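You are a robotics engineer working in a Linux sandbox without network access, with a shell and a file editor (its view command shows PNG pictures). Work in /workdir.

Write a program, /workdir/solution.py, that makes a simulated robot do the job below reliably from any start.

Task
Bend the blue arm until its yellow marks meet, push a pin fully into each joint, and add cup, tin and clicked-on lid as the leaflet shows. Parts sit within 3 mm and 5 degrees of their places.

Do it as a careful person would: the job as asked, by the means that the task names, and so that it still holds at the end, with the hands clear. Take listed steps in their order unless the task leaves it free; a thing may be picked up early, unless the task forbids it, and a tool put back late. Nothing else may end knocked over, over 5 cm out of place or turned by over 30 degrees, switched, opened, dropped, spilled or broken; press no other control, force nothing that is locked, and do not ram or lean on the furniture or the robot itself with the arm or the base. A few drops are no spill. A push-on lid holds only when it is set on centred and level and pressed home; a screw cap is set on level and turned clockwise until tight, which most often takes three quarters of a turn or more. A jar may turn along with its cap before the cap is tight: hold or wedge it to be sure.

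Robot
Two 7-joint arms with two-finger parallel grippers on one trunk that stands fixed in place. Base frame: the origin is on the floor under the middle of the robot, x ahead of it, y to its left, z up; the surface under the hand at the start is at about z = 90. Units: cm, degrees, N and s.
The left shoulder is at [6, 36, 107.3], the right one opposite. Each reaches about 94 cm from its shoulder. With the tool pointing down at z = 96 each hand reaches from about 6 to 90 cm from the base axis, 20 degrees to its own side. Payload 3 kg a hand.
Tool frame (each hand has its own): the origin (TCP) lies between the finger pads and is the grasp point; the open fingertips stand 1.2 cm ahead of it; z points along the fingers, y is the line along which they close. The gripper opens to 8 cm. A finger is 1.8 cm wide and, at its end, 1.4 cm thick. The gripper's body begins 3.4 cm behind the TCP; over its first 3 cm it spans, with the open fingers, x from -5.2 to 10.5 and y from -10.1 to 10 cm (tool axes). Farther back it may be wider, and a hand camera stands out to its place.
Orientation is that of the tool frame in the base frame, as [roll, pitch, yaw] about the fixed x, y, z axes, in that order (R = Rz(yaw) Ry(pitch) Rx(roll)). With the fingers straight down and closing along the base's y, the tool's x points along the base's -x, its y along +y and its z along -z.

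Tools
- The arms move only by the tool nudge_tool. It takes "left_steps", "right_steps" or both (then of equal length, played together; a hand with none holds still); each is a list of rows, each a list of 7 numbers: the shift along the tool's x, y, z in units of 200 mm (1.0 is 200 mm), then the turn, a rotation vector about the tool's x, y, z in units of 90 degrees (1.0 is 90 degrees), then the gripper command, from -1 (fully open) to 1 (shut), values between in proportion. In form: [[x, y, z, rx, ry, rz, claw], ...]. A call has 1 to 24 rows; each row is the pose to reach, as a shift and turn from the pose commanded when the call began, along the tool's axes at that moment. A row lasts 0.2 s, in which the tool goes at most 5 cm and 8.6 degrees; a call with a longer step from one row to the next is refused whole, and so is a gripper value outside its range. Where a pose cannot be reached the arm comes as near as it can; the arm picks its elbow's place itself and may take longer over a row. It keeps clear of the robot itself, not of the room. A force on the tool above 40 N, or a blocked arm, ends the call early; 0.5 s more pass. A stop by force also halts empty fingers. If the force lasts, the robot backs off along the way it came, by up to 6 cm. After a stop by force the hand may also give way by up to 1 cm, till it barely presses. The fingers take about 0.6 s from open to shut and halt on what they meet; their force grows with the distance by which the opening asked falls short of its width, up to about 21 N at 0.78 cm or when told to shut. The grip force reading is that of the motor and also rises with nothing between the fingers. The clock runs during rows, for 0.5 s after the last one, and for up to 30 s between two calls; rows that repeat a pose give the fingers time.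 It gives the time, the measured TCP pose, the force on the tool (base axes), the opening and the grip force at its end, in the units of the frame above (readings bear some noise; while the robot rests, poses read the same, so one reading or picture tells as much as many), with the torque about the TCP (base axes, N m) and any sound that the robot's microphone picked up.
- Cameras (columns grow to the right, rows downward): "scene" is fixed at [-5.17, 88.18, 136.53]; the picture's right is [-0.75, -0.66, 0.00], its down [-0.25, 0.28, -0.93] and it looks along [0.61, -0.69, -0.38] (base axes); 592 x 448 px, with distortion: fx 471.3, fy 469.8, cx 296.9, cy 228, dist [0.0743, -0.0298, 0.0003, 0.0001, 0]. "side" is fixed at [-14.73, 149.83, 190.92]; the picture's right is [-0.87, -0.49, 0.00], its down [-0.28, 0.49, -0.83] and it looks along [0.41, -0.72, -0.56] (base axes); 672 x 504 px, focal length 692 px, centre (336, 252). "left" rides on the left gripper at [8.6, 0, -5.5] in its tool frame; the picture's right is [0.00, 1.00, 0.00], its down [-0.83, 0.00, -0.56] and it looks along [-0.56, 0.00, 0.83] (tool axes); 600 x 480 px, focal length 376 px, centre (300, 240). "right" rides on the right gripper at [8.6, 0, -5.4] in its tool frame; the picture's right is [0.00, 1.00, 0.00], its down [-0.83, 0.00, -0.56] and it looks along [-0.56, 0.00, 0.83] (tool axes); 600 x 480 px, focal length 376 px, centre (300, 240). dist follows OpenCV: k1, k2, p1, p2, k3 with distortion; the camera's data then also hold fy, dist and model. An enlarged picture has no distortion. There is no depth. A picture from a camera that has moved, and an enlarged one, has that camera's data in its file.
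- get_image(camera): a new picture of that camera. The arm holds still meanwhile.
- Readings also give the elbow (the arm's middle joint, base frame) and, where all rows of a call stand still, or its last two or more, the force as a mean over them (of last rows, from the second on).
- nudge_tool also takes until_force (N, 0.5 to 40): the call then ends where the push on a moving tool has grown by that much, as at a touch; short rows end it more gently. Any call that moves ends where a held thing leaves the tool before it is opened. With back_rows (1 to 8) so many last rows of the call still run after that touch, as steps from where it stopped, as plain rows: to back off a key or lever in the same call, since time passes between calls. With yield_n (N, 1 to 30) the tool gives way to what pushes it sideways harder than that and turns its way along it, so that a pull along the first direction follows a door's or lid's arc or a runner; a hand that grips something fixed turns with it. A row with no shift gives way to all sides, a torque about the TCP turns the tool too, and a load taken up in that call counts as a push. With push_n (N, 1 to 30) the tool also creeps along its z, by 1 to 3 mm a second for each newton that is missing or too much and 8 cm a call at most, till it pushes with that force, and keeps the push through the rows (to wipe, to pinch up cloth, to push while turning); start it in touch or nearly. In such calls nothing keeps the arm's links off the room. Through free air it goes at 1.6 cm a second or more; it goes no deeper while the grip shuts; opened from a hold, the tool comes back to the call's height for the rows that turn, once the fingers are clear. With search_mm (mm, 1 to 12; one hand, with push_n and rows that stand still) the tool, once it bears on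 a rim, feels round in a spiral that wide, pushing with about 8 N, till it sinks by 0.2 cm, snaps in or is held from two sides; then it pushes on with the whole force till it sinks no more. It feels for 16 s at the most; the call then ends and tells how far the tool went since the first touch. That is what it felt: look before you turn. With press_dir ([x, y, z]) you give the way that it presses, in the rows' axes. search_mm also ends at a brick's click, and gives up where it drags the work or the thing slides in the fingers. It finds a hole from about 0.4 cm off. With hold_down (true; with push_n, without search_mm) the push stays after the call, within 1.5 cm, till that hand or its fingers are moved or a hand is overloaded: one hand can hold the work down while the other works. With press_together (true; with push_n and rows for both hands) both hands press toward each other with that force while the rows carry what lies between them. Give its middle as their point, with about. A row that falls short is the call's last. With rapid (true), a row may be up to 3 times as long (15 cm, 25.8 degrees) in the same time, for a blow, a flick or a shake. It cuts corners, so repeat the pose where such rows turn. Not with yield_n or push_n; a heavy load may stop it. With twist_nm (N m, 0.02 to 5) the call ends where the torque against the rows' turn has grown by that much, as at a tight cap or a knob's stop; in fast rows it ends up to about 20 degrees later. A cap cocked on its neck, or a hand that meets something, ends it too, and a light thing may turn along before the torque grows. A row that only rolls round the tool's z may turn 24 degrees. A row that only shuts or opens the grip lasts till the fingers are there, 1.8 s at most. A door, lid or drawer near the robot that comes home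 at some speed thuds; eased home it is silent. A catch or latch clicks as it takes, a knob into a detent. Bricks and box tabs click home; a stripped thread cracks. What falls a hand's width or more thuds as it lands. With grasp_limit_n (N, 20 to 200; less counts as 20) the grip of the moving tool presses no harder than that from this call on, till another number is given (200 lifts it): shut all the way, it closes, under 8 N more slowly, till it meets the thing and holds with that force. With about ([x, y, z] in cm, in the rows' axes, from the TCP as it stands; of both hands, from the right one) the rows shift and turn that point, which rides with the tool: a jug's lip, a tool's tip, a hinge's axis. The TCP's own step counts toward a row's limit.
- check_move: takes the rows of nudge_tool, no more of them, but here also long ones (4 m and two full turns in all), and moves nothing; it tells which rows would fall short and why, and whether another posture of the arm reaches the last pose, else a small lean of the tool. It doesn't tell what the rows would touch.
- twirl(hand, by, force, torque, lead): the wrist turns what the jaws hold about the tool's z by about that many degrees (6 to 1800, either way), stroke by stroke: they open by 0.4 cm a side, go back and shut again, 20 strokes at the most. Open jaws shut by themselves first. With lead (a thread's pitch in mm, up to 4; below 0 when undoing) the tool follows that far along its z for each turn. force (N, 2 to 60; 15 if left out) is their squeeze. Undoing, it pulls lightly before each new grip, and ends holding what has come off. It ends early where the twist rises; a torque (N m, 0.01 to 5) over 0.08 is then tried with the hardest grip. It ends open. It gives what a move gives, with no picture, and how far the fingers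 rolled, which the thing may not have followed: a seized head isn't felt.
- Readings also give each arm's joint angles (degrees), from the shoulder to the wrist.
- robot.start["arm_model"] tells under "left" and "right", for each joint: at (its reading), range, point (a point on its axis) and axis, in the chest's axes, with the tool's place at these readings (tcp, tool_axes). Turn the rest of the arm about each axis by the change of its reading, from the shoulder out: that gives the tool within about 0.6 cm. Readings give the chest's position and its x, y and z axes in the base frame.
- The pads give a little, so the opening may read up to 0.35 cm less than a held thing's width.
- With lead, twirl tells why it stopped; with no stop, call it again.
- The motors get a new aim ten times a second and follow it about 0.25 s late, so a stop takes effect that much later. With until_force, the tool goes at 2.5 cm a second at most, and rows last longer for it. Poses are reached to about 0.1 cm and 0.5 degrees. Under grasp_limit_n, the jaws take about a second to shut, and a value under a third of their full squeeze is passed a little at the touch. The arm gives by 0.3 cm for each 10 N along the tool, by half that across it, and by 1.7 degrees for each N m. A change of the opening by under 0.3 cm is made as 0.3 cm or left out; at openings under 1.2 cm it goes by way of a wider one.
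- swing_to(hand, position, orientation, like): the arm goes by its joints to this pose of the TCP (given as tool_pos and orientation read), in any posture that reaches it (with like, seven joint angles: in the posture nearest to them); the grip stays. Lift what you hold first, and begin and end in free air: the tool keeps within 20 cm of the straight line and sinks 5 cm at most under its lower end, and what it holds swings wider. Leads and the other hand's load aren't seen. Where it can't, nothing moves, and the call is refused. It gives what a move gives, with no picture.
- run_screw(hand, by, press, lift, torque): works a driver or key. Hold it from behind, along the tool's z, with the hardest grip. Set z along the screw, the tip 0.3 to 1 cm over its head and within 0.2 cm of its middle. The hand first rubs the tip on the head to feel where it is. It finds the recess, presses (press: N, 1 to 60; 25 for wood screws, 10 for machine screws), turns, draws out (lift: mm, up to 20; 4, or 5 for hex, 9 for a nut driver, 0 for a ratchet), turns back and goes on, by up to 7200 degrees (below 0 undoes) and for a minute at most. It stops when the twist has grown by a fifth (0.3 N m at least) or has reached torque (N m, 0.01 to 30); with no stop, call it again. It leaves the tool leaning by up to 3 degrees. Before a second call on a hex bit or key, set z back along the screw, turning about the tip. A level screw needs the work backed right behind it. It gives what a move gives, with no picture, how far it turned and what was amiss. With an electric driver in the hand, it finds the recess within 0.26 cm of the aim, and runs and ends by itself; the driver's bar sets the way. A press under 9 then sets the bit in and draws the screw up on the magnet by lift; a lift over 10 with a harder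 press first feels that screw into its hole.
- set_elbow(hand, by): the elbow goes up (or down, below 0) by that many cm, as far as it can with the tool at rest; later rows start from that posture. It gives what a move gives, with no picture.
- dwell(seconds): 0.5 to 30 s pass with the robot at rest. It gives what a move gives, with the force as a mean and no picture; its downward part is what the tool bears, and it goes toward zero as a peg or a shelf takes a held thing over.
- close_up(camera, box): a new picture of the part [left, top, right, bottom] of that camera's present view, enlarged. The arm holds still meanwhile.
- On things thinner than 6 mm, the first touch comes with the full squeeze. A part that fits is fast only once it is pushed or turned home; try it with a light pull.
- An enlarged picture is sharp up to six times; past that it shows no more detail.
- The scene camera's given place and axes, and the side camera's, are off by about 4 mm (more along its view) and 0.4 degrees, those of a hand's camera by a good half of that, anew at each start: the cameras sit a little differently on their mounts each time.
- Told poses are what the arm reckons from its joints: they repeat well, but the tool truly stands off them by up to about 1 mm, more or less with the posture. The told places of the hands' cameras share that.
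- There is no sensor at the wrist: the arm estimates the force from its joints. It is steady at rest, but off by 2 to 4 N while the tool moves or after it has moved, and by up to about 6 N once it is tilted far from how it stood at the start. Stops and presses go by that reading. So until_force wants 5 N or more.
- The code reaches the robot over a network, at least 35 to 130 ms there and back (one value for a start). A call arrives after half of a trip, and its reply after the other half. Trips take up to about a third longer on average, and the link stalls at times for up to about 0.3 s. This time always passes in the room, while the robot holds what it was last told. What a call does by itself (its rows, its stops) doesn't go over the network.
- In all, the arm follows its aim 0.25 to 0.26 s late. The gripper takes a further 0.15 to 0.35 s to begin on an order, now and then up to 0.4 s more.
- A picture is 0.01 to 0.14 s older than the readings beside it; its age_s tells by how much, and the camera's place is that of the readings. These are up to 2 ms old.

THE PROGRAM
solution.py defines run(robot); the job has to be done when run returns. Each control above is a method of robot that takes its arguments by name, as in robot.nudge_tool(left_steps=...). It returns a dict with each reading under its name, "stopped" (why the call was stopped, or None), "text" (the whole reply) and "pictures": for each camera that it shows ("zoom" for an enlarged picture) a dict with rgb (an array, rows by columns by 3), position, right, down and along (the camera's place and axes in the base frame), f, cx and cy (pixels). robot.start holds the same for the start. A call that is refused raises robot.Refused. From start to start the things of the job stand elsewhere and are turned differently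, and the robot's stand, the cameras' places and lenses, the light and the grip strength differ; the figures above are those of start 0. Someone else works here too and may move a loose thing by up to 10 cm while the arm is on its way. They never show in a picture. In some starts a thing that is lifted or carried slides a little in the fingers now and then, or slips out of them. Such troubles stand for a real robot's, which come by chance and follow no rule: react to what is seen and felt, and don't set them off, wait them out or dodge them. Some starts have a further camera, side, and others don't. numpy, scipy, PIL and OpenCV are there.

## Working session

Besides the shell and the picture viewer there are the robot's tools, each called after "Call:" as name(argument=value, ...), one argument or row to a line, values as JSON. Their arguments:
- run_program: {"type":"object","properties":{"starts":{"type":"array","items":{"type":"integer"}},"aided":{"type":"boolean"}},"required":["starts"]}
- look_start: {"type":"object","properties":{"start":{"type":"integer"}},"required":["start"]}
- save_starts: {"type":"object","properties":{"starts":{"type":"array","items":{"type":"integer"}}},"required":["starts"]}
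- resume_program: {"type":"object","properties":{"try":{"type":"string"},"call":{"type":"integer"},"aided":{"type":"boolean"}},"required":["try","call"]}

Start 0 reads:
t: 0.0
left_tool_pos: [52.26, 43.43, 118.38]
left_orientation: [-180.0, 0.0, -180.0]
left_force: [0.0, 0.0, 0.0]
left_ft_torque: [0.0, 0.0, 0.0]
left_finger_gap: 8.0
left_grip_force: 0.2
left_joint angles: [-7.0, -16.8, -1.9, 120.1, -0.6, 76.7, -8.7]
left_elbow: [4.79, 36.09, 139.91]
right_tool_pos: [62.48, -15.46, 120.69]
right_orientation: [180.0, 0.0, -179.9]
right_force: [0.0, 0.0, 0.0]
right_ft_torque: [0.0, 0.0, 0.0]
right_finger_gap: 8.0
right_grip_force: 0.2
right_joint angles: [15.4, 7.3, 5.0, 89.3, -0.7, 83.4, 20.3]
right_elbow: [17.48, -32.09, 137.6]
chest position: [0.01, 0.0, 107.31]
chest axes: [[1.0, -0.0002, 0.0], [0.0002, 1.0, 0.0], [0.0, 0.0, 1.0]]
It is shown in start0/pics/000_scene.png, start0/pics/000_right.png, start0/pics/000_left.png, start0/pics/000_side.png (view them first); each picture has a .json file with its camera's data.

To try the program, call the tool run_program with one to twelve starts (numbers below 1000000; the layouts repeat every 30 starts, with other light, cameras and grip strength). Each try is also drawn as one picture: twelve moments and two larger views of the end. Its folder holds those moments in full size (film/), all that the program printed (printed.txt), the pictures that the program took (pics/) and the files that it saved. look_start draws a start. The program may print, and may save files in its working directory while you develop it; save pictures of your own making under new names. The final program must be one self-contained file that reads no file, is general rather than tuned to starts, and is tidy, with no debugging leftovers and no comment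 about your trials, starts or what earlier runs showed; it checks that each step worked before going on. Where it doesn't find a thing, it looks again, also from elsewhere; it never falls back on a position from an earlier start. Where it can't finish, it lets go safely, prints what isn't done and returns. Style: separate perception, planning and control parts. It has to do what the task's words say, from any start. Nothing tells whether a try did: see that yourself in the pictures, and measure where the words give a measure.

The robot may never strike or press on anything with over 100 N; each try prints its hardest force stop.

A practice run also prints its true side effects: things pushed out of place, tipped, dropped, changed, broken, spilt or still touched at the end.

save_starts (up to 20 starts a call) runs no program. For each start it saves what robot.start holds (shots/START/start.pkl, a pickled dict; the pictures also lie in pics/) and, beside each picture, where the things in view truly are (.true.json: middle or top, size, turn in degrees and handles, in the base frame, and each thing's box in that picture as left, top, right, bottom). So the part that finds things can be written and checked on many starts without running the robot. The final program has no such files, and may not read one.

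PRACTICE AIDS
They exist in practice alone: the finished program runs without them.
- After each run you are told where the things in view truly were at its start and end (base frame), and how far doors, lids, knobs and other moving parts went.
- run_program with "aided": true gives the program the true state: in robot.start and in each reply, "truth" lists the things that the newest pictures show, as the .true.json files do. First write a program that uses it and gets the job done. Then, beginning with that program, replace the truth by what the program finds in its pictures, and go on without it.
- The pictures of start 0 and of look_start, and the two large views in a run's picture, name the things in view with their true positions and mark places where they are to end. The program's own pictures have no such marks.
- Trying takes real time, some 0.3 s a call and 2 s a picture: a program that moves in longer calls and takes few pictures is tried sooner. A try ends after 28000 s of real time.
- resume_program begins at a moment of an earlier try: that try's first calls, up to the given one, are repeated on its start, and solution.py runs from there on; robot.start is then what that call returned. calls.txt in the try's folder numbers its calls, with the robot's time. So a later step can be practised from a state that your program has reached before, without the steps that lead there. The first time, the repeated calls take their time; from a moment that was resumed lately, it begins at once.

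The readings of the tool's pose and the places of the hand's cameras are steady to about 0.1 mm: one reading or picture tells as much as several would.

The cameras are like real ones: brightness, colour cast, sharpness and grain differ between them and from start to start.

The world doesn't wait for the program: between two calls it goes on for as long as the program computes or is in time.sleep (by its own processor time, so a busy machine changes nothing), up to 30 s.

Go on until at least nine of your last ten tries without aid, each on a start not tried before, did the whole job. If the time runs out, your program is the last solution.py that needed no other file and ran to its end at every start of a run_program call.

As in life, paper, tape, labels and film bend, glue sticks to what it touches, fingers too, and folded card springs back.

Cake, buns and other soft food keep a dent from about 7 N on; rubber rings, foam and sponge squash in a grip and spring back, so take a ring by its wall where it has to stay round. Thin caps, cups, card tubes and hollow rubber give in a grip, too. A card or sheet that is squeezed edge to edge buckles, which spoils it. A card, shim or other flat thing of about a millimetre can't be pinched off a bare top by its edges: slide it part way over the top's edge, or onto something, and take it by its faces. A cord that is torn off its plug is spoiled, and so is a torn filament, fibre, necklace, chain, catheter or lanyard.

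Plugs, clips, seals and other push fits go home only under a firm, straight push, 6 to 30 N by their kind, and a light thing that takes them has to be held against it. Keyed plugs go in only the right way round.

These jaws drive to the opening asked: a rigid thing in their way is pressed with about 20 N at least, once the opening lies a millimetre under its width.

```bash
cd /workdir; ls -laR . | head -60; nproc; free -g; python3 -c "import numpy, scipy, cv2, PIL, sys; print(sys.version, numpy.__version__, scipy.__version__, cv2.__version__, PIL.__version__)"
```

```text
.:
total 16
drwxr-xr-x  4 agent agent 4096 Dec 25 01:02 .
drwxr-xr-x 22 root  root  4096 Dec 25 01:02 ..
drwxr-xr-x  2 agent agent 4096 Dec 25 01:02 pics
drwxr-xr-x  3 agent agent 4096 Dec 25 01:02 start0

./pics:
total 8
drwxr-xr-x 2 agent agent 4096 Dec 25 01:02 .
drwxr-xr-x 4 agent agent 4096 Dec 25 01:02 ..

./start0:
total 12
drwxr-xr-x 3 agent agent 4096 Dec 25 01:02 .
drwxr-xr-x 4 agent agent 4096 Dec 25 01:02 ..
drwxr-xr-x 2 agent agent 4096 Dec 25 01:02 pics

./start0/pics:
total 1564
drwxr-xr-x 2 agent agent   4096 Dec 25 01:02 .
drwxr-xr-x 3 agent agent   4096 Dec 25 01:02 ..
-rw-r--r-- 1 agent agent    190 Jan  1  1970 000_left.json
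-rw-r--r-- 1 agent agent 340689 Jan  1  1970 000_left.png
-rw-r--r-- 1 agent agent    193 Jan  1  1970 000_right.json
-rw-r--r-- 1 agent agent 397774 Jan  1  1970 000_right.png
-rw-r--r-- 1 agent agent    273 Jan  1  1970 000_scene.json
-rw-r--r-- 1 agent agent 380382 Jan  1  1970 000_scene.png
-rw-r--r-- 1 agent agent    198 Jan  1  1970 000_side.json
-rw-r--r-- 1 agent agent 447966 Jan  1  1970 000_side.png
2
               total        used        free      shared  buff/cache   available
Mem:               3           0           3           0           0           3
Swap:              0           0           0
3.13.15 (main, Aug  5 2026, 12:25:43) [GCC 15.3.0] 2.3.5 1.16.1 4.12.0 12.3.0
```

View /workdir/start0/pics/000_scene.png

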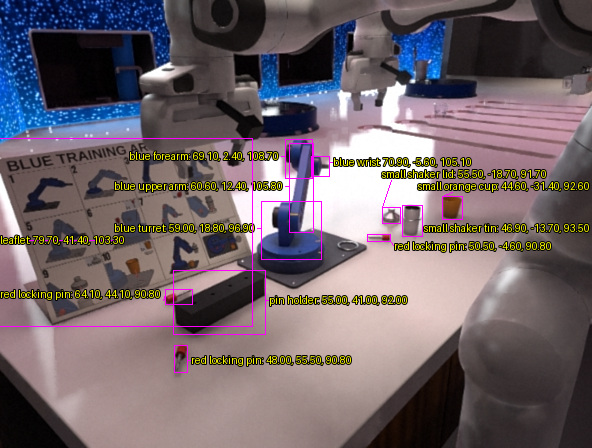

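View /workdir/start0/pics/000_right.png

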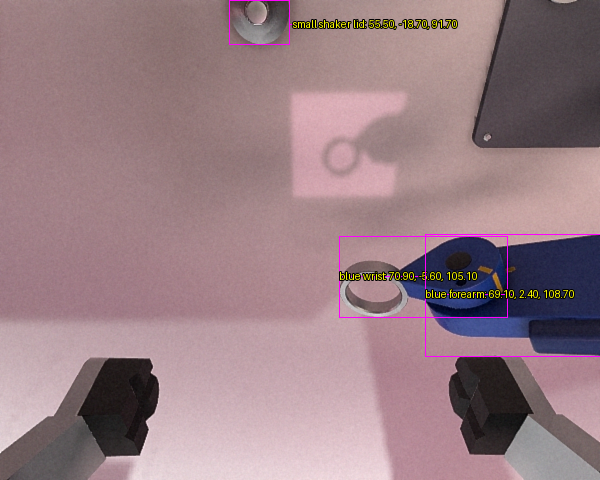

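View /workdir/start0/pics/000_left.png

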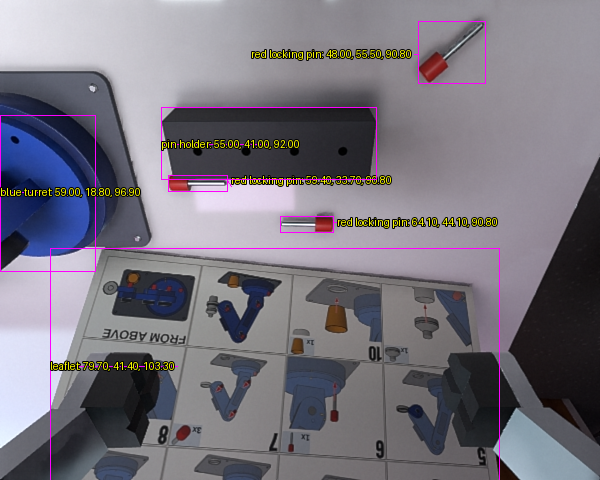

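View /workdir/start0/pics/000_side.png

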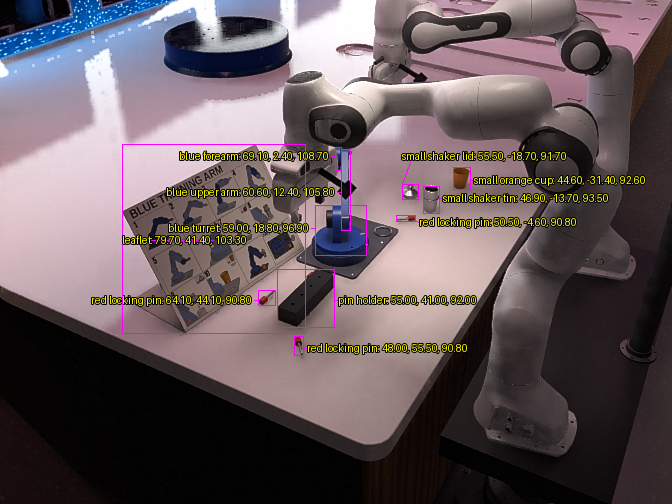

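Call:
save_starts(
  starts=[0,1,2,3,4,5,6,7,8,9,10,11],
)

```text
shots/0: start.pkl, pics/000_scene.true.json, pics/000_right.true.json, pics/000_left.true.json, pics/000_side.true.json
shots/1: start.pkl, pics/000_scene.true.json, pics/000_right.true.json, pics/000_left.true.json, pics/000_side.true.json
shots/2: start.pkl, pics/000_scene.true.json, pics/000_right.true.json, pics/000_left.true.json, pics/000_side.true.json
shots/3: start.pkl, pics/000_scene.true.json, pics/000_right.true.json, pics/000_left.true.json, pics/000_side.true.json
shots/4: start.pkl, pics/000_scene.true.json, pics/000_right.true.json, pics/000_left.true.json, pics/000_side.true.json
shots/5: start.pkl, pics/000_scene.true.json, pics/000_right.true.json, pics/000_left.true.json, pics/000_side.true.json
shots/6: start.pkl, pics/000_scene.true.json, pics/000_right.true.json, pics/000_left.true.json, pics/000_side.true.json
shots/7: start.pkl, pics/000_scene.true.json, pics/000_right.true.json, pics/000_left.true.json, pics/000_side.true.json
shots/8: start.pkl, pics/000_scene.true.json, pics/000_right.true.json, pics/000_left.true.json, pics/000_side.true.json
shots/9: start.pkl, pics/000_scene.true.json, pics/000_right.true.json, pics/000_left.true.json, pics/000_side.true.json
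shots/10: start.pkl, pics/000_scene.true.json, pics/000_right.true.json, pics/000_left.true.json, pics/000_side.true.json
shots/11: start.pkl, pics/000_scene.true.json, pics/000_right.true.json, pics/000_left.true.json, pics/000_side.true.json
```

```bash
cd /workdir; cat start0/pics/*.json
```

```text
{"position": [43.63, 43.42, 123.81], "right": [0.0003, 1.0, 0.0003], "down": [0.8265, -0.0005, 0.5629], "along": [0.5629, 0.0, -0.8265], "f": 376.0, "cx": 300.0, "cy": 240.0, "age_s": 0.095}{"position": [53.89, -15.51, 126.22], "right": [-0.002, 1.0, -0.0005], "down": [0.8262, 0.002, 0.5635], "along": [0.5635, 0.0008, -0.8262], "f": 376.0, "cx": 300.0, "cy": 240.0, "age_s": 0.077}{"position": [-5.17, 88.18, 136.53], "right": [-0.749, -0.6625, 0.0], "down": [-0.2504, 0.2831, -0.9258], "along": [0.6134, -0.6935, -0.378], "f": 471.3, "cx": 296.9, "cy": 228.0, "fy": 469.8, "dist": [0.0743, -0.0298, 0.0003, 0.0001, 0], "model": "radial", "age_s": 0.102}{"position": [-14.73, 149.83, 190.92], "right": [-0.869, -0.4948, 0.0], "down": [-0.2781, 0.4883, -0.8272], "along": [0.4093, -0.7188, -0.5619], "f": 692.4, "cx": 336.0, "cy": 252.0, "age_s": 0.094}
```

```bash
cd /workdir; ls shots/0 shots/0/pics; cat shots/0/pics/000_scene.true.json; echo; python3 -c "
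import pickle
s=pickle.load(open('shots/0/start.pkl','rb'))
for k,v in s.items():
    if k=='pictures':
        for c,p in v.items(): print(c,{a:(b if a!='rgb' else b.shape) for a,b in p.items()})
    else: print(k,':',v)
"
```

```text
shots/0:
pics
start.pkl

shots/0/pics:
000_left.json
000_left.png
000_left.true.json
000_right.json
000_right.png
000_right.true.json
000_scene.json
000_scene.png
000_scene.true.json
000_side.json
000_side.png
000_side.true.json
{"time_s": 0.0, "things": [{"name": "red locking pin", "centre": [48.0, 55.5, 90.8], "size": [1.6, 1.6, 5.4], "yaw": 44.0, "tilt": 90, "foot_top_z": [90.0, 91.6], "box": [174, 345, 187, 372]}, {"name": "red locking pin", "centre": [64.1, 44.1, 90.8], "size": [1.6, 1.6, 5.4], "yaw": 178.0, "tilt": 90, "foot_top_z": [90.0, 91.6], "box": [165, 289, 192, 304]}, {"name": "red locking pin", "centre": [59.4, 33.7, 90.8], "size": [1.6, 1.6, 5.4], "yaw": 0.0, "tilt": 90, "foot_top_z": [90.0, 91.6]}, {"name": "red locking pin", "centre": [50.5, -4.6, 90.8], "size": [1.6, 1.6, 5.4], "yaw": -49.0, "tilt": 90, "foot_top_z": [90.0, 91.6], "box": [367, 234, 390, 241]}, {"name": "small shaker tin", "centre": [46.9, -13.7, 93.5], "size": [4.7, 4.7, 7.0], "yaw": -75.0, "tilt": 0, "foot_top_z": [90.0, 97.0], "box": [402, 205, 422, 236]}, {"name": "small orange cup", "centre": [44.6, -31.4, 92.6], "size": [5.1, 5.0, 5.2], "yaw": 42.0, "tilt": 0, "foot_top_z": [90.0, 95.2], "box": [442, 196, 462, 219]}, {"name": "small shaker lid", "centre": [55.5, -18.7, 91.7], "size": [4.7, 4.7, 3.4], "yaw": 108.0, "tilt": 0, "foot_top_z": [90.0, 93.4], "box": [382, 207, 400, 223]}, {"name": "blue wrist", "centre": [70.9, -5.6, 105.1], "moves": "turns", "axis": [0.87, 0.5, 0.0], "pivot": [71.4, -3.8, 105.5], "now": 45.0, "shut_open": [-45.0, 75.0],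 "box": [311, 156, 329, 176]}, {"name": "blue forearm", "centre": [69.1, 2.4, 108.7], "moves": "turns", "axis": [0.87, 0.5, 0.0], "pivot": [65.0, 7.2, 111.4], "now": -60.0, "shut_open": [-90.0, 15.0], "box": [285, 139, 312, 178]}, {"name": "pin holder", "centre": [55.0, 41.0, 92.0], "size": [17.0, 5.0, 4.0], "yaw": -90.0, "tilt": 0, "foot_top_z": [90.0, 94.0], "box": [173, 270, 265, 334]}, {"name": "blue upper arm", "centre": [60.6, 12.4, 105.8], "moves": "turns", "axis": [0.87, 0.5, 0.0], "pivot": [58.5, 18.5, 100.5], "now": 30.0, "shut_open": [-30.0, 45.0], "box": [289, 143, 313, 232]}, {"name": "blue turret", "centre": [59.0, 18.8, 96.9], "moves": "turns", "axis": [0.0, 0.0, 1.0], "pivot": [58.5, 18.5, 93.8], "now": 30.0, "shut_open": [-45.0, 60.0], "box": [261, 201, 321, 259]}, {"name": "leaflet", "centre": [79.7, 41.4, 103.3], "size": [42.0, 19.3, 26.5], "yaw": -98.0, "tilt": 0, "foot_top_z": [90.0, 116.5], "box": [-5, 138, 252, 326]}]}
stopped : None
text : t: 0.0
left_tool_pos: [52.26, 43.43, 118.38]
left_orientation: [-180.0, 0.0, -180.0]
left_force: [0.0, 0.0, 0.0]
left_ft_torque: [0.0, 0.0, 0.0]
left_finger_gap: 8.0
left_grip_force: 0.2
left_joint angles: [-7.0, -16.8, -1.9, 120.1, -0.6, 76.7, -8.7]
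left_elbow: [4.79, 36.09, 139.91]
right_tool_pos: [62.48, -15.46, 120.69]
right_orientation: [180.0, 0.0, -179.9]
right_force: [0.0, 0.0, 0.0]
right_ft_torque: [0.0, 0.0, 0.0]
right_finger_gap: 8.0
right_grip_force: 0.2
right_joint angles: [15.4, 7.3, 5.0, 89.3, -0.7, 83.4, 20.3]
right_elbow: [17.48, -32.09, 137.6]
chest position: [0.01, 0.0, 107.31]
chest axes: [[1.0, -0.0002, 0.0], [0.0002, 1.0, 0.0], [0.0, 0.0, 1.0]]
t : 0.0
left_tool_pos : [52.26, 43.43, 118.38]
left_orientation : [-180.0, 0.0, -180.0]
left_force : [0.0, 0.0, 0.0]
left_ft_torque : [0.0, 0.0, 0.0]
left_finger_gap : 8.0
left_grip_force : 0.2
left_joint angles : [-7.0, -16.8, -1.9, 120.1, -0.6, 76.7, -8.7]
left_elbow : [4.79, 36.09, 139.91]
right_tool_pos : [62.48, -15.46, 120.69]
right_orientation : [180.0, 0.0, -179.9]
right_force : [0.0, 0.0, 0.0]
right_ft_torque : [0.0, 0.0, 0.0]
right_finger_gap : 8.0
right_grip_force : 0.2
right_joint angles : [15.4, 7.3, 5.0, 89.3, -0.7, 83.4, 20.3]
right_elbow : [17.48, -32.09, 137.6]
chest position : [0.01, 0.0, 107.31]
chest axes : [[1.0, -0.0002, 0.0], [0.0002, 1.0, 0.0], [0.0, 0.0, 1.0]]
scene {'position': array([ -5.17,  88.18, 136.53]), 'right': array([-0.749 , -0.6625,  0.    ]), 'down': array([-0.2504,  0.2831, -0.9258]), 'along': array([ 0.6134, -0.6935, -0.378 ]), 'f': 471.3, 'cx': 296.9, 'cy': 228.0, 'fy': 469.8, 'dist': array([ 0.0743, -0.0298,  0.0003,  0.0001,  0.    ]), 'model': 'radial', 'age_s': 0.102, 'rgb': (448, 592, 3)}
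right {'position': array([ 53.89, -15.51, 126.22]), 'right': array([-2.e-03,  1.e+00, -5.e-04]), 'down': array([0.8262, 0.002 , 0.5635]), 'along': array([ 5.635e-01,  8.000e-04, -8.262e-01]), 'f': 376.0, 'cx': 300.0, 'cy': 240.0, 'age_s': 0.077, 'rgb': (480, 600, 3)}
left {'position': array([ 43.63,  43.42, 123.81]), 'right': array([3.e-04, 1.e+00, 3.e-04]), 'down': array([ 8.265e-01, -5.000e-04,  5.629e-01]), 'along': array([ 0.5629,  0.    , -0.8265]), 'f': 376.0, 'cx': 300.0, 'cy': 240.0, 'age_s': 0.095, 'rgb': (480, 600, 3)}
side {'position': array([-14.73, 149.83, 190.92]), 'right': array([-0.869 , -0.4948,  0.    ]), 'down': array([-0.2781,  0.4883, -0.8272]), 'along': array([ 0.4093, -0.7188, -0.5619]), 'f': 692.4, 'cx': 336.0, 'cy': 252.0, 'age_s': 0.094, 'rgb': (504, 672, 3)}
arm_model : {'left': {'at': [-6.96, -16.77, -1.92, 120.11, -0.57, 76.65, -8.69], 'range': [[-164.0, 164.0], [-99.0, 99.0], [-164.0, 164.0], [6.0, 174.0], [-164.0, 164.0], [-33.0, 179.0], [-209.0, 119.0]], 'point': [[6.0, 36.0, 0.0], [6.0, 36.0, 0.0], [-3.05, 34.9, 30.26], [4.76, 36.13, 32.64], [43.56, 42.12, 31.79], [43.56, 42.12, 31.79], [52.26, 43.45, 21.09]], 'axis': [[0.0, 0.0, -1.0], [-0.1212, 0.9926, 0.0], [0.2863, 0.035, -0.9575], [-0.1529, 0.9882, -0.0097], [-0.9619, -0.1466, 0.231], [-0.1506, 0.9886, 0.0], [0.0002, 0.0, 1.0]], 'slides': [False, False, False, False, False, False, False], 'tcp': [52.26, 43.45, 11.09], 'tool_axes': [[-1.0, 0.0005, 0.0002], [0.0005, 1.0, 0.0], [-0.0002, 0.0, -1.0]]}, 'right': {'at': [15.44, 7.33, 4.95, 89.27, -0.69, 83.39, 20.32], 'range': [[-164.0, 164.0], [-99.0, 99.0], [-164.0, 164.0], [6.0, 174.0], [-164.0, 164.0], [-33.0, 179.0], [-209.0, 119.0]], 'point': [[6.0, -36.0, 0.0], [6.0, -36.0, 0.0], [9.89, -34.93, 31.34], [17.55, -32.07, 30.29], [54.22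, -18.51, 34.09], [54.22, -18.51, 34.09], [62.48, -15.44, 23.39]], 'axis': [[0.0, 0.0, 1.0], [-0.2663, 0.9639, 0.0], [0.123, 0.034, 0.9918], [-0.3478, 0.9375, 0.011], [0.9309, 0.3468, -0.1146], [-0.3492, 0.9371, -0.0009], [0.0008, -0.0007, -1.0]], 'slides': [False, False, False, False, False, False, False], 'tcp': [62.48, -15.45, 13.39], 'tool_axes': [[-1.0, -0.0021, -0.0008], [-0.0021, 1.0, -0.0007], [0.0008, -0.0007, -1.0]]}}
```

```bash
cd /workdir; cat > mont.py <<'E'
import sys
from PIL import Image, ImageDraw
def mont(files,out,cols=3,scale=1.0,labels=None):
    ims=[Image.open(f).convert('RGB') if isinstance(f,str) else f for f in files]
    ims=[i.resize((int(i.width*scale),int(i.height*scale)),Image.LANCZOS) for i in ims]
    w=max(i.width for i in ims);h=max(i.height for i in ims)
    rows=(len(ims)+cols-1)//cols
    M=Image.new('RGB',(w*cols,h*rows))
    d=ImageDraw.Draw(M)
    for k,i in enumerate(ims):
        M.paste(i,((k%cols)*w,(k//cols)*h))
        l=labels[k] if labels else (files[k][-32:] if isinstance(files[k],str) else str(k))
        d.text(((k%cols)*w+3,(k//cols)*h+3),l,fill=(255,255,0))
    M.save(out)
if __name__=='__main__':
    mont(sys.argv[4:],sys.argv[1],int(sys.argv[2]),float(sys.argv[3]))
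E
python3 mont.py /tmp/m.png 3 1.0 shots/{0,1,2,3,4,5,6,7,8}/pics/000_scene.png
```

```text
(no output)
```

View /tmp/m.png

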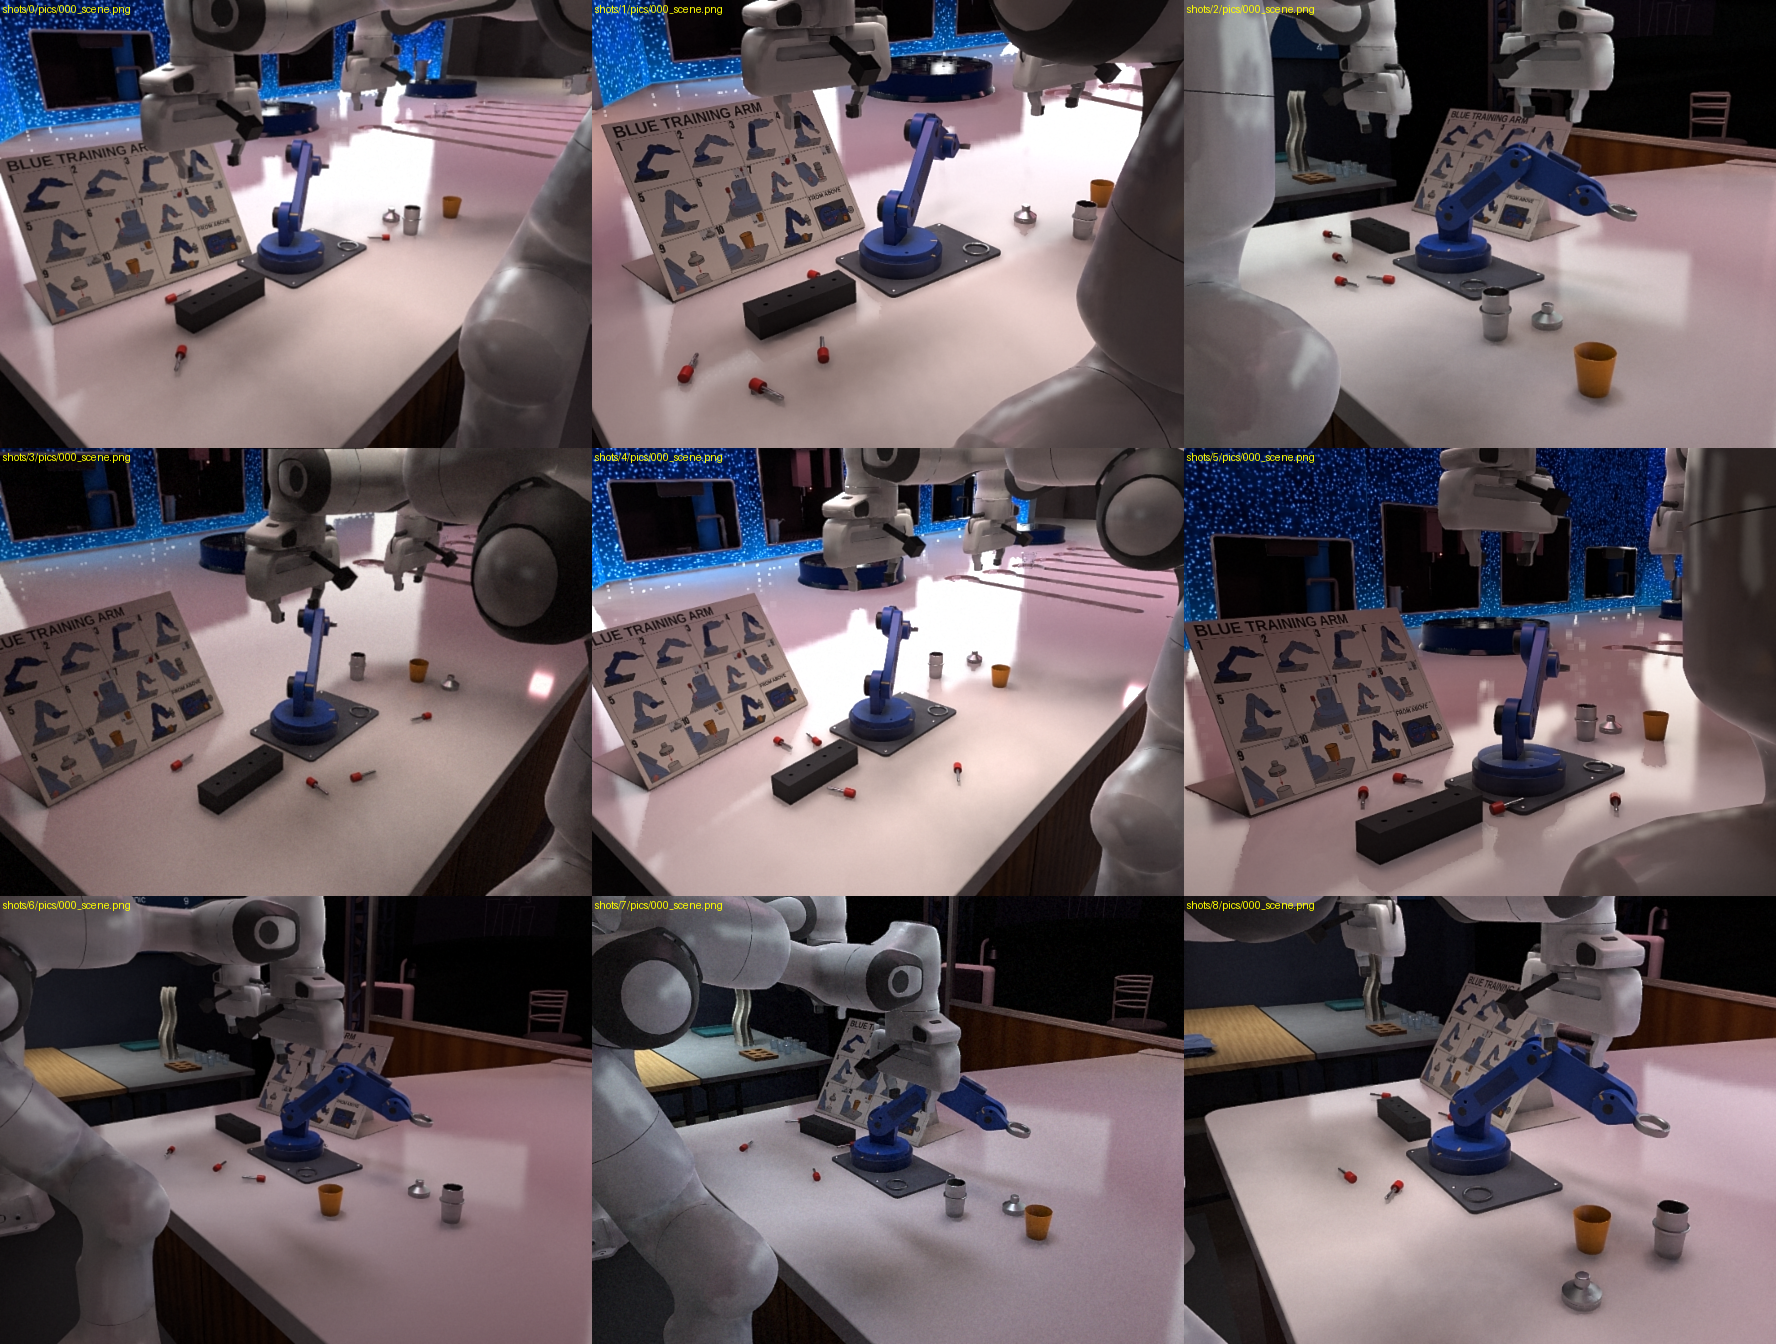

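```bash
cd /workdir; cat > tab.py <<'E'
import json,glob,sys,pickle,os
def things(s):
    out=[]
    for f in glob.glob(f'shots/{s}/pics/*.true.json'):
        for t in json.load(open(f))['things']:
            t=dict(t);t.pop('box',None)
            if t not in out: out.append(t)
    return sorted(out,key=lambda t:t['name'])
if __name__=='__main__':
  for s in sys.argv[1:]:
    st=pickle.load(open(f'shots/{s}/start.pkl','rb'))
    print('==',s,list(st['pictures']),st['left_tool_pos'],st['right_tool_pos'],st['chest position'],'scene',st['pictures']['scene']['position'])
    for t in things(s):
        if 'pivot' in t: print('  ',t['name'],t['pivot'],t['axis'],t['now'],t['shut_open'])
        else: print('  ',t['name'],t['centre'],t['yaw'],t['tilt'],t['size'] if s=='0' or 'pin' not in t['name'] else '')
E
python3 tab.py 0 1 2 3 4 5
cat > solution.py <<'E'
import numpy as np
def run(robot):
    for box in ([0,130,260,330],[0,140,130,240],[110,130,240,230],[10,200,140,300],[120,190,250,290],[30,240,160,330]):
        r=robot.close_up(camera='scene',box=box)
        print(r['text'], r['pictures']['zoom']['rgb'].shape,{k:v for k,v in r['pictures']['zoom'].items() if k!='rgb'})
    r=robot.close_up(camera='left',box=[50,240,500,480])
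    print(r['text'], r['pictures']['zoom']['rgb'].shape,{k:v for k,v in r['pictures']['zoom'].items() if k!='rgb'})
    r=robot.nudge_tool(left_steps=[[0,0,-0.1,0,0,0,-1]])
    print(r.keys(), r['text'], r['pictures'].keys())
E
```

```text
== 0 ['scene', 'right', 'left', 'side'] [52.26, 43.43, 118.38] [62.48, -15.46, 120.69] [0.01, 0.0, 107.31] scene [ -5.17  88.18 136.53]
   blue forearm [65.0, 7.2, 111.4] [0.87, 0.5, 0.0] -60.0 [-90.0, 15.0]
   blue turret [58.5, 18.5, 93.8] [0.0, 0.0, 1.0] 30.0 [-45.0, 60.0]
   blue upper arm [58.5, 18.5, 100.5] [0.87, 0.5, 0.0] 30.0 [-30.0, 45.0]
   blue wrist [71.4, -3.8, 105.5] [0.87, 0.5, 0.0] 45.0 [-45.0, 75.0]
   leaflet [79.7, 41.4, 103.3] -98.0 0 [42.0, 19.3, 26.5]
   pin holder [55.0, 41.0, 92.0] -90.0 0 [17.0, 5.0, 4.0]
   red locking pin [48.0, 55.5, 90.8] 44.0 90 [1.6, 1.6, 5.4]
   red locking pin [64.1, 44.1, 90.8] 178.0 90 [1.6, 1.6, 5.4]
   red locking pin [59.4, 33.7, 90.8] 0.0 90 [1.6, 1.6, 5.4]
   red locking pin [50.5, -4.6, 90.8] -49.0 90 [1.6, 1.6, 5.4]
   small orange cup [44.6, -31.4, 92.6] 42.0 0 [5.1, 5.0, 5.2]
   small shaker lid [55.5, -18.7, 91.7] 108.0 0 [4.7, 4.7, 3.4]
   small shaker tin [46.9, -13.7, 93.5] -75.0 0 [4.7, 4.7, 7.0]
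== 1 ['scene', 'right', 'left', 'side'] [54.69, 28.6, 122.09] [53.47, -18.31, 116.91] [0.0, -0.02, 107.3] scene [-11.29  69.98 139.61]
   blue forearm [70.0, -2.8, 111.4] [0.87, 0.5, 0.0] -60.0 [-90.0, 15.0]
   blue turret [63.5, 8.5, 93.8] [0.0, 0.0, 1.0] 30.0 [-45.0, 60.0]
   blue upper arm [63.5, 8.5, 100.5] [0.87, 0.5, 0.0] 30.0 [-30.0, 45.0]
   blue wrist [76.4, -13.8, 105.5] [0.87, 0.5, 0.0] 45.0 [-45.0, 75.0]
   leaflet [87.7, 25.7, 103.3] -83.0 0 [42.0, 19.3, 26.5]
   pin holder [60.0, 31.0, 92.0] -90.0 0 
   red locking pin [49.3, 34.1, 90.8] -120.0 90 
   red locking pin [66.8, 23.2, 90.8] 108.0 90 
   red locking pin [45.9, 44.4, 90.8] 107.0 90 
   red locking pin [57.0, 49.9, 90.8] -131.0 90 
   small orange cup [58.2, -44.5, 92.6] -43.0 0 [5.1, 5.0, 5.2]
   small shaker lid [62.9, -25.0, 91.7] 82.0 0 [4.7, 4.7, 3.4]
   small shaker tin [50.2, -27.0, 93.5] 150.0 0 [4.7, 4.7, 7.0]
== 2 ['scene', 'right', 'left', 'side'] [57.56, 25.22, 115.89] [62.14, -17.85, 121.58] [0.0, 0.01, 107.29] scene [ -4.14 -81.82 128.3 ]
   blue forearm [70.0, -2.8, 111.4] [0.87, 0.5, 0.0] -60.0 [-90.0, 15.0]
   blue turret [63.5, 8.5, 93.8] [0.0, 0.0, 1.0] 30.0 [-45.0, 60.0]
   blue upper arm [63.5, 8.5, 100.5] [0.87, 0.5, 0.0] 30.0 [-30.0, 45.0]
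   blue wrist [76.4, -13.8, 105.5] [0.87, 0.5, 0.0] 45.0 [-45.0, 75.0]
   leaflet [93.6, 32.3, 103.3] -85.0 0 [42.0, 19.3, 26.5]
   pin holder [60.0, 31.0, 92.0] -90.0 0 
   red locking pin [41.7, 10.8, 90.8] -165.0 90 
   red locking pin [47.3, 9.1, 90.8] 32.0 90 
   red locking pin [53.8, 41.0, 90.8] -165.0 90 
   red locking pin [47.2, 24.2, 90.8] 177.0 90 
   small orange cup [48.2, -40.0, 92.6] 114.0 0 [5.1, 5.0, 5.2]
   small shaker lid [57.6, -23.0, 91.7] 14.0 0 [4.7, 4.7, 3.4]
   small shaker tin [48.8, -21.2, 93.5] -57.0 0 [4.7, 4.7, 7.0]
== 3 ['scene', 'right', 'left', 'side'] [55.93, 16.11, 122.56] [59.81, -31.71, 117.07] [-0.02, 0.01, 107.29] scene [  4.48  80.15 148.61]
   blue forearm [70.0, -7.8, 111.4] [0.87, 0.5, 0.0] -60.0 [-90.0, 15.0]
   blue turret [63.5, 3.5, 93.8] [0.0, 0.0, 1.0] 30.0 [-45.0, 60.0]
   blue upper arm [63.5, 3.5, 100.5] [0.87, 0.5, 0.0] 30.0 [-30.0, 45.0]
   blue wrist [76.4, -18.8, 105.5] [0.87, 0.5, 0.0] 45.0 [-45.0, 75.0]
   leaflet [91.4, 30.7, 103.3] -88.0 0 [42.0, 19.3, 26.5]
   pin holder [60.0, 26.0, 92.0] -90.0 0 
   red locking pin [73.7, 28.6, 90.8] -174.0 90 
   red locking pin [48.6, 18.3, 90.8] 79.0 90 
   red locking pin [44.2, 9.8, 90.8] 156.0 90 
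   red locking pin [46.1, -17.1, 90.8] -25.0 90 
   small orange cup [56.7, -36.3, 92.6] 1.0 0 [5.1, 5.0, 5.2]
   small shaker lid [48.2, -37.7, 91.7] 13.0 0 [4.7, 4.7, 3.4]
   small shaker tin [69.4, -26.6, 93.5] 73.0 0 [4.7, 4.7, 7.0]
== 4 ['scene', 'right', 'left', 'side'] [58.41, 31.33, 125.82] [62.07, -16.32, 121.74] [-0.02, -0.01, 107.3] scene [ -1.34  96.65 143.8 ]
   blue forearm [70.0, 12.2, 111.4] [0.87, 0.5, 0.0] -60.0 [-90.0, 15.0]
   blue turret [63.5, 23.5, 93.8] [0.0, 0.0, 1.0] 30.0 [-45.0, 60.0]
   blue upper arm [63.5, 23.5, 100.5] [0.87, 0.5, 0.0] 30.0 [-30.0, 45.0]
   blue wrist [76.4, 1.2, 105.5] [0.87, 0.5, 0.0] 45.0 [-45.0, 75.0]
   pin holder [60.0, 46.0, 92.0] -90.0 0 
   red locking pin [53.0, 46.7, 90.8] -70.0 90 
   red locking pin [71.1, 37.4, 90.8] -102.0 90 
   red locking pin [40.1, 28.4, 90.8] 35.0 90 
   red locking pin [74.1, 42.9, 90.8] 89.0 90 
   small orange cup [55.1, -15.0, 92.6] 131.0 0 [5.1, 5.0, 5.2]
   small shaker lid [69.9, -26.5, 91.7] 125.0 0 [4.7, 4.7, 3.4]
   small shaker tin [71.7, -8.7, 93.5] -16.0 0 [4.7, 4.7, 7.0]
== 5 ['scene', 'right', 'left', 'side'] [55.73, 5.4, 125.88] [53.0, -41.27, 122.98] [0.0, -0.01, 107.3] scene [ -2.37  67.49 124.7 ]
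   blue forearm [65.0, -12.8, 111.4] [0.87, 0.5, 0.0] -60.0 [-90.0, 15.0]
   blue turret [58.5, -1.5, 93.8] [0.0, 0.0, 1.0] 30.0 [-45.0, 60.0]
   blue upper arm [58.5, -1.5, 100.5] [0.87, 0.5, 0.0] 30.0 [-30.0, 45.0]
   blue wrist [71.4, -23.8, 105.5] [0.87, 0.5, 0.0] 45.0 [-45.0, 75.0]
   leaflet [88.0, 14.3, 103.3] -84.0 0 [42.0, 19.3, 26.5]
   pin holder [55.0, 21.0, 92.0] -90.0 0 
   red locking pin [71.1, 10.8, 90.8] 107.0 90 
   red locking pin [52.4, 7.6, 91.1] 163.0 97 
   red locking pin [42.3, -4.2, 90.8] 35.0 90 
   red locking pin [70.2, 20.0, 90.8] 55.0 90 
   small orange cup [56.6, -40.3, 92.6] -55.0 0 [5.1, 5.0, 5.2]
   small shaker lid [65.9, -38.6, 91.7] 166.0 0 [4.7, 4.7, 3.4]
   small shaker tin [65.9, -29.9, 93.5] 95.0 0 [4.7, 4.7, 7.0]
```

Call:
run_program(
  starts=[1],
)

```text
start 1: the program ran to its end; ended at 2 s after 8 calls; force stops 0; side effects: none; picture: runs/002_start1/film.png
truly, at the start (base frame, cm): red locking pin middle [49.3, 34.1, 90.8], turned -120.0 degrees; red locking pin middle [66.8, 23.2, 90.8], turned 108.0 degrees; red locking pin middle [45.9, 44.4, 90.8], turned 107.0 degrees; red locking pin middle [57.0, 49.9, 90.8], turned -131.0 degrees; small shaker tin middle [50.2, -27.0, 93.5], turned 150.0 degrees; small orange cup middle [58.2, -44.5, 92.6], turned -43.0 degrees; small shaker lid middle [62.9, -25.0, 91.7], turned 82.0 degrees; blue forearm middle [74.1, -7.6, 108.7], turned to -60.0 degrees (shut -90.0, open 15.0); blue wrist middle [75.9, -15.6, 105.1], turned to 45.0 degrees (shut -45.0, open 75.0); blue upper arm middle [65.6, 2.4, 105.8], turned to 30.0 degrees (shut -30.0, open 45.0); pin holder middle [60.0, 31.0, 92.0], turned -90.0 degrees; blue turret middle [64.0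, 8.8, 96.9], turned to 30.0 degrees (shut -45.0, open 60.0); leaflet middle [87.7, 25.7, 103.3], turned -83.0 degrees
truly, at the end (base frame, cm): red locking pin middle [49.3, 34.1, 90.8], turned -120.0 degrees; red locking pin middle [66.8, 23.2, 90.8], turned 108.0 degrees; red locking pin middle [45.9, 44.4, 90.8], turned 107.0 degrees; red locking pin middle [57.0, 49.9, 90.8], turned -131.0 degrees; small shaker tin middle [50.2, -27.0, 93.5], turned 150.0 degrees; small orange cup middle [58.2, -44.5, 92.6], turned -43.0 degrees; small shaker lid middle [62.9, -25.0, 91.7], turned 82.0 degrees; blue forearm middle [74.1, -7.6, 108.7], turned to -60.0 degrees (shut -90.0, open 15.0); blue wrist middle [75.9, -15.6, 105.1], turned to 45.0 degrees (shut -45.0, open 75.0); blue upper arm middle [65.6, 2.4, 105.8], turned to 30.0 degrees (shut -30.0, open 45.0); pin holder middle [60.0, 31.0, 92.0], turned -90.0 degrees; blue turret middle [64.0, 8.8, 96.9], turned to 30.0 degrees (shut -45.0, open 60.0); leaflet middle [87.7, 25.7, 103.3], turned -83.0 degrees
truly, parts that move: blue forearm turns from -90 (shut) to 15 (open) degrees: -60 at the start, -60 to -60 on the way, -60 at the end; blue wrist turns from -45 (shut) to 75 (open) degrees: 45 at the start, 45 to 45 on the way, 45 at the end; blue upper arm turns from -30 (shut) to 45 (open) degrees: 30 at the start, 30 to 30 on the way, 30 at the end; blue turret turns from -45 (shut) to 60 (open) degrees: 30 at the start, 30 to 30 on the way, 30 at the end
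own': array([-0.3143,  0.2487, -0.9162]), 'along': array([ 0.7184, -0.5686, -0.4008]), 'f': 2695.9, 'cx': 841.6, 'cy': 441.2, 'age_s': 0.082}
4.52 times; it has an f, cx and cy of its own (450, 592, 3) {'position': array([-11.29,  69.98, 139.61]), 'right': array([-0.6206, -0.7841,  0.    ]), 'down': array([-0.3143,  0.2487, -0.9162]), 'along': array([ 0.7184, -0.5686, -0.4008]), 'f': 2704.7, 'cx': 1286.2, 'cy': 126.3, 'age_s': 0.108}
4.50 times; it has an f, cx and cy of its own (450, 592, 3) {'position': array([-11.29,  69.98, 139.61]), 'right': array([-0.6206, -0.7841,  0.    ]), 'down': array([-0.3143,  0.2487, -0.9162]), 'along': array([ 0.7184, -0.5686, -0.4008]), 'f': 2693.8, 'cx': 796.7, 'cy': 171.1, 'age_s': 0.067}
4.65 times; it has an f, cx and cy of its own (450, 592, 3) {'position': array([-11.29,  69.98, 139.61]), 'right': array([-0.6206, -0.7841,  0.    ]), 'down': array([-0.3143,  0.2487, -0.9162]), 'along': array([ 0.7184, -0.5686, -0.4008]), 'f': 2784.8, 'cx': 1224.8, 'cy': -38.9, 'age_s': 0.083}
1.33 times; it has an f, cx and cy of its own (480, 600, 3) {'position': array([ 46.09,  28.67, 127.55]), 'right': array([1.0e-04, 1.0e+00, 1.7e-03]), 'down': array([ 0.8277, -0.0011,  0.5612]), 'along': array([ 0.5612,  0.0013, -0.8277]), 'f': 501.4, 'cx': 333.3, 'cy': 160.0, 'age_s': 0.044}
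dict_keys(['stopped', 'text', 't', 'left_tool_pos', 'left_orientation', 'left_force', 'left_ft_torque', 'left_finger_gap', 'left_grip_force', 'left_joint angles', 'left_elbow', 'right_tool_pos', 'right_orientation', 'right_force', 'right_ft_torque', 'right_finger_gap', 'right_grip_force', 'right_joint angles', 'right_elbow', "left joints allow a turn about the tool's z of", 'chest position', 'chest axes', 'pictures']) t: 2.0
left_tool_pos: [54.7, 28.61, 124.05]
left_orientation: [-180.0, 0.0, -180.0]
left_force: [0.4, 0.7, 0.6]
left_ft_torque: [-0.22, 0.08, 0.02]
left_finger_gap: 8.0
left_grip_force: 0.0
left_joint angles: [5.6, -12.0, 2.6, 107.0, 0.6, 85.0, 8.1]
left_elbow: [7.41, 35.52, 139.9]
right_tool_pos: [53.48, -18.31, 116.9]
right_orientation: [180.0, -0.1, -179.9]
right_force: [0.2, 0.0, 0.3]
right_ft_torque: [0.0, 0.02, -0.01]
right_finger_gap: 8.0
right_grip_force: 0.2
right_joint angles: [14.0, -10.0, 5.9, 115.3, 1.1, 74.7, 19.5]
right_elbow: [8.3, -34.5, 139.79]
left joints allow a turn about the tool's z of: [220.0, -110.0]
chest position: [0.01, -0.02, 107.3]
chest axes: [[1.0, 0.0, -0.0001], [0.0, 1.0, 0.0], [0.0001, 0.0, 1.0]] dict_keys([])
```

```bash
cd /workdir; ls -R runs/002_start1 | head -50; cat runs/002_start1/calls.txt; python3 mont.py /tmp/m.png 3 1.0 runs/002_start1/pics/*zoom.png
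```

```text
runs/002_start1:
calls.txt
film
film.png
pics
printed.txt
solution.py

runs/002_start1/film:
00_0s.png
01_0s.png
02_0s.png
03_0s.png
04_0s.png
05_0s.png
06_2s.png
07_2s.png
08_2s.png
09_2s.png
10_2s.png
11_2s.png

runs/002_start1/pics:
000_left.json
000_left.png
000_right.json
000_right.png
000_scene.json
000_scene.png
000_side.json
000_side.png
001_zoom.json
001_zoom.png
002_zoom.json
002_zoom.png
003_zoom.json
003_zoom.png
004_zoom.json
004_zoom.png
005_zoom.json
005_zoom.png
006_zoom.json
006_zoom.png
007_zoom.json
007_zoom.png
1 0.2 s close_up
2 0.3 s close_up
3 0.5 s close_up
4 0.7 s close_up
5 0.8 s close_up
6 1.0 s close_up
7 1.1 s close_up
8 2.0 s nudge_tool
```

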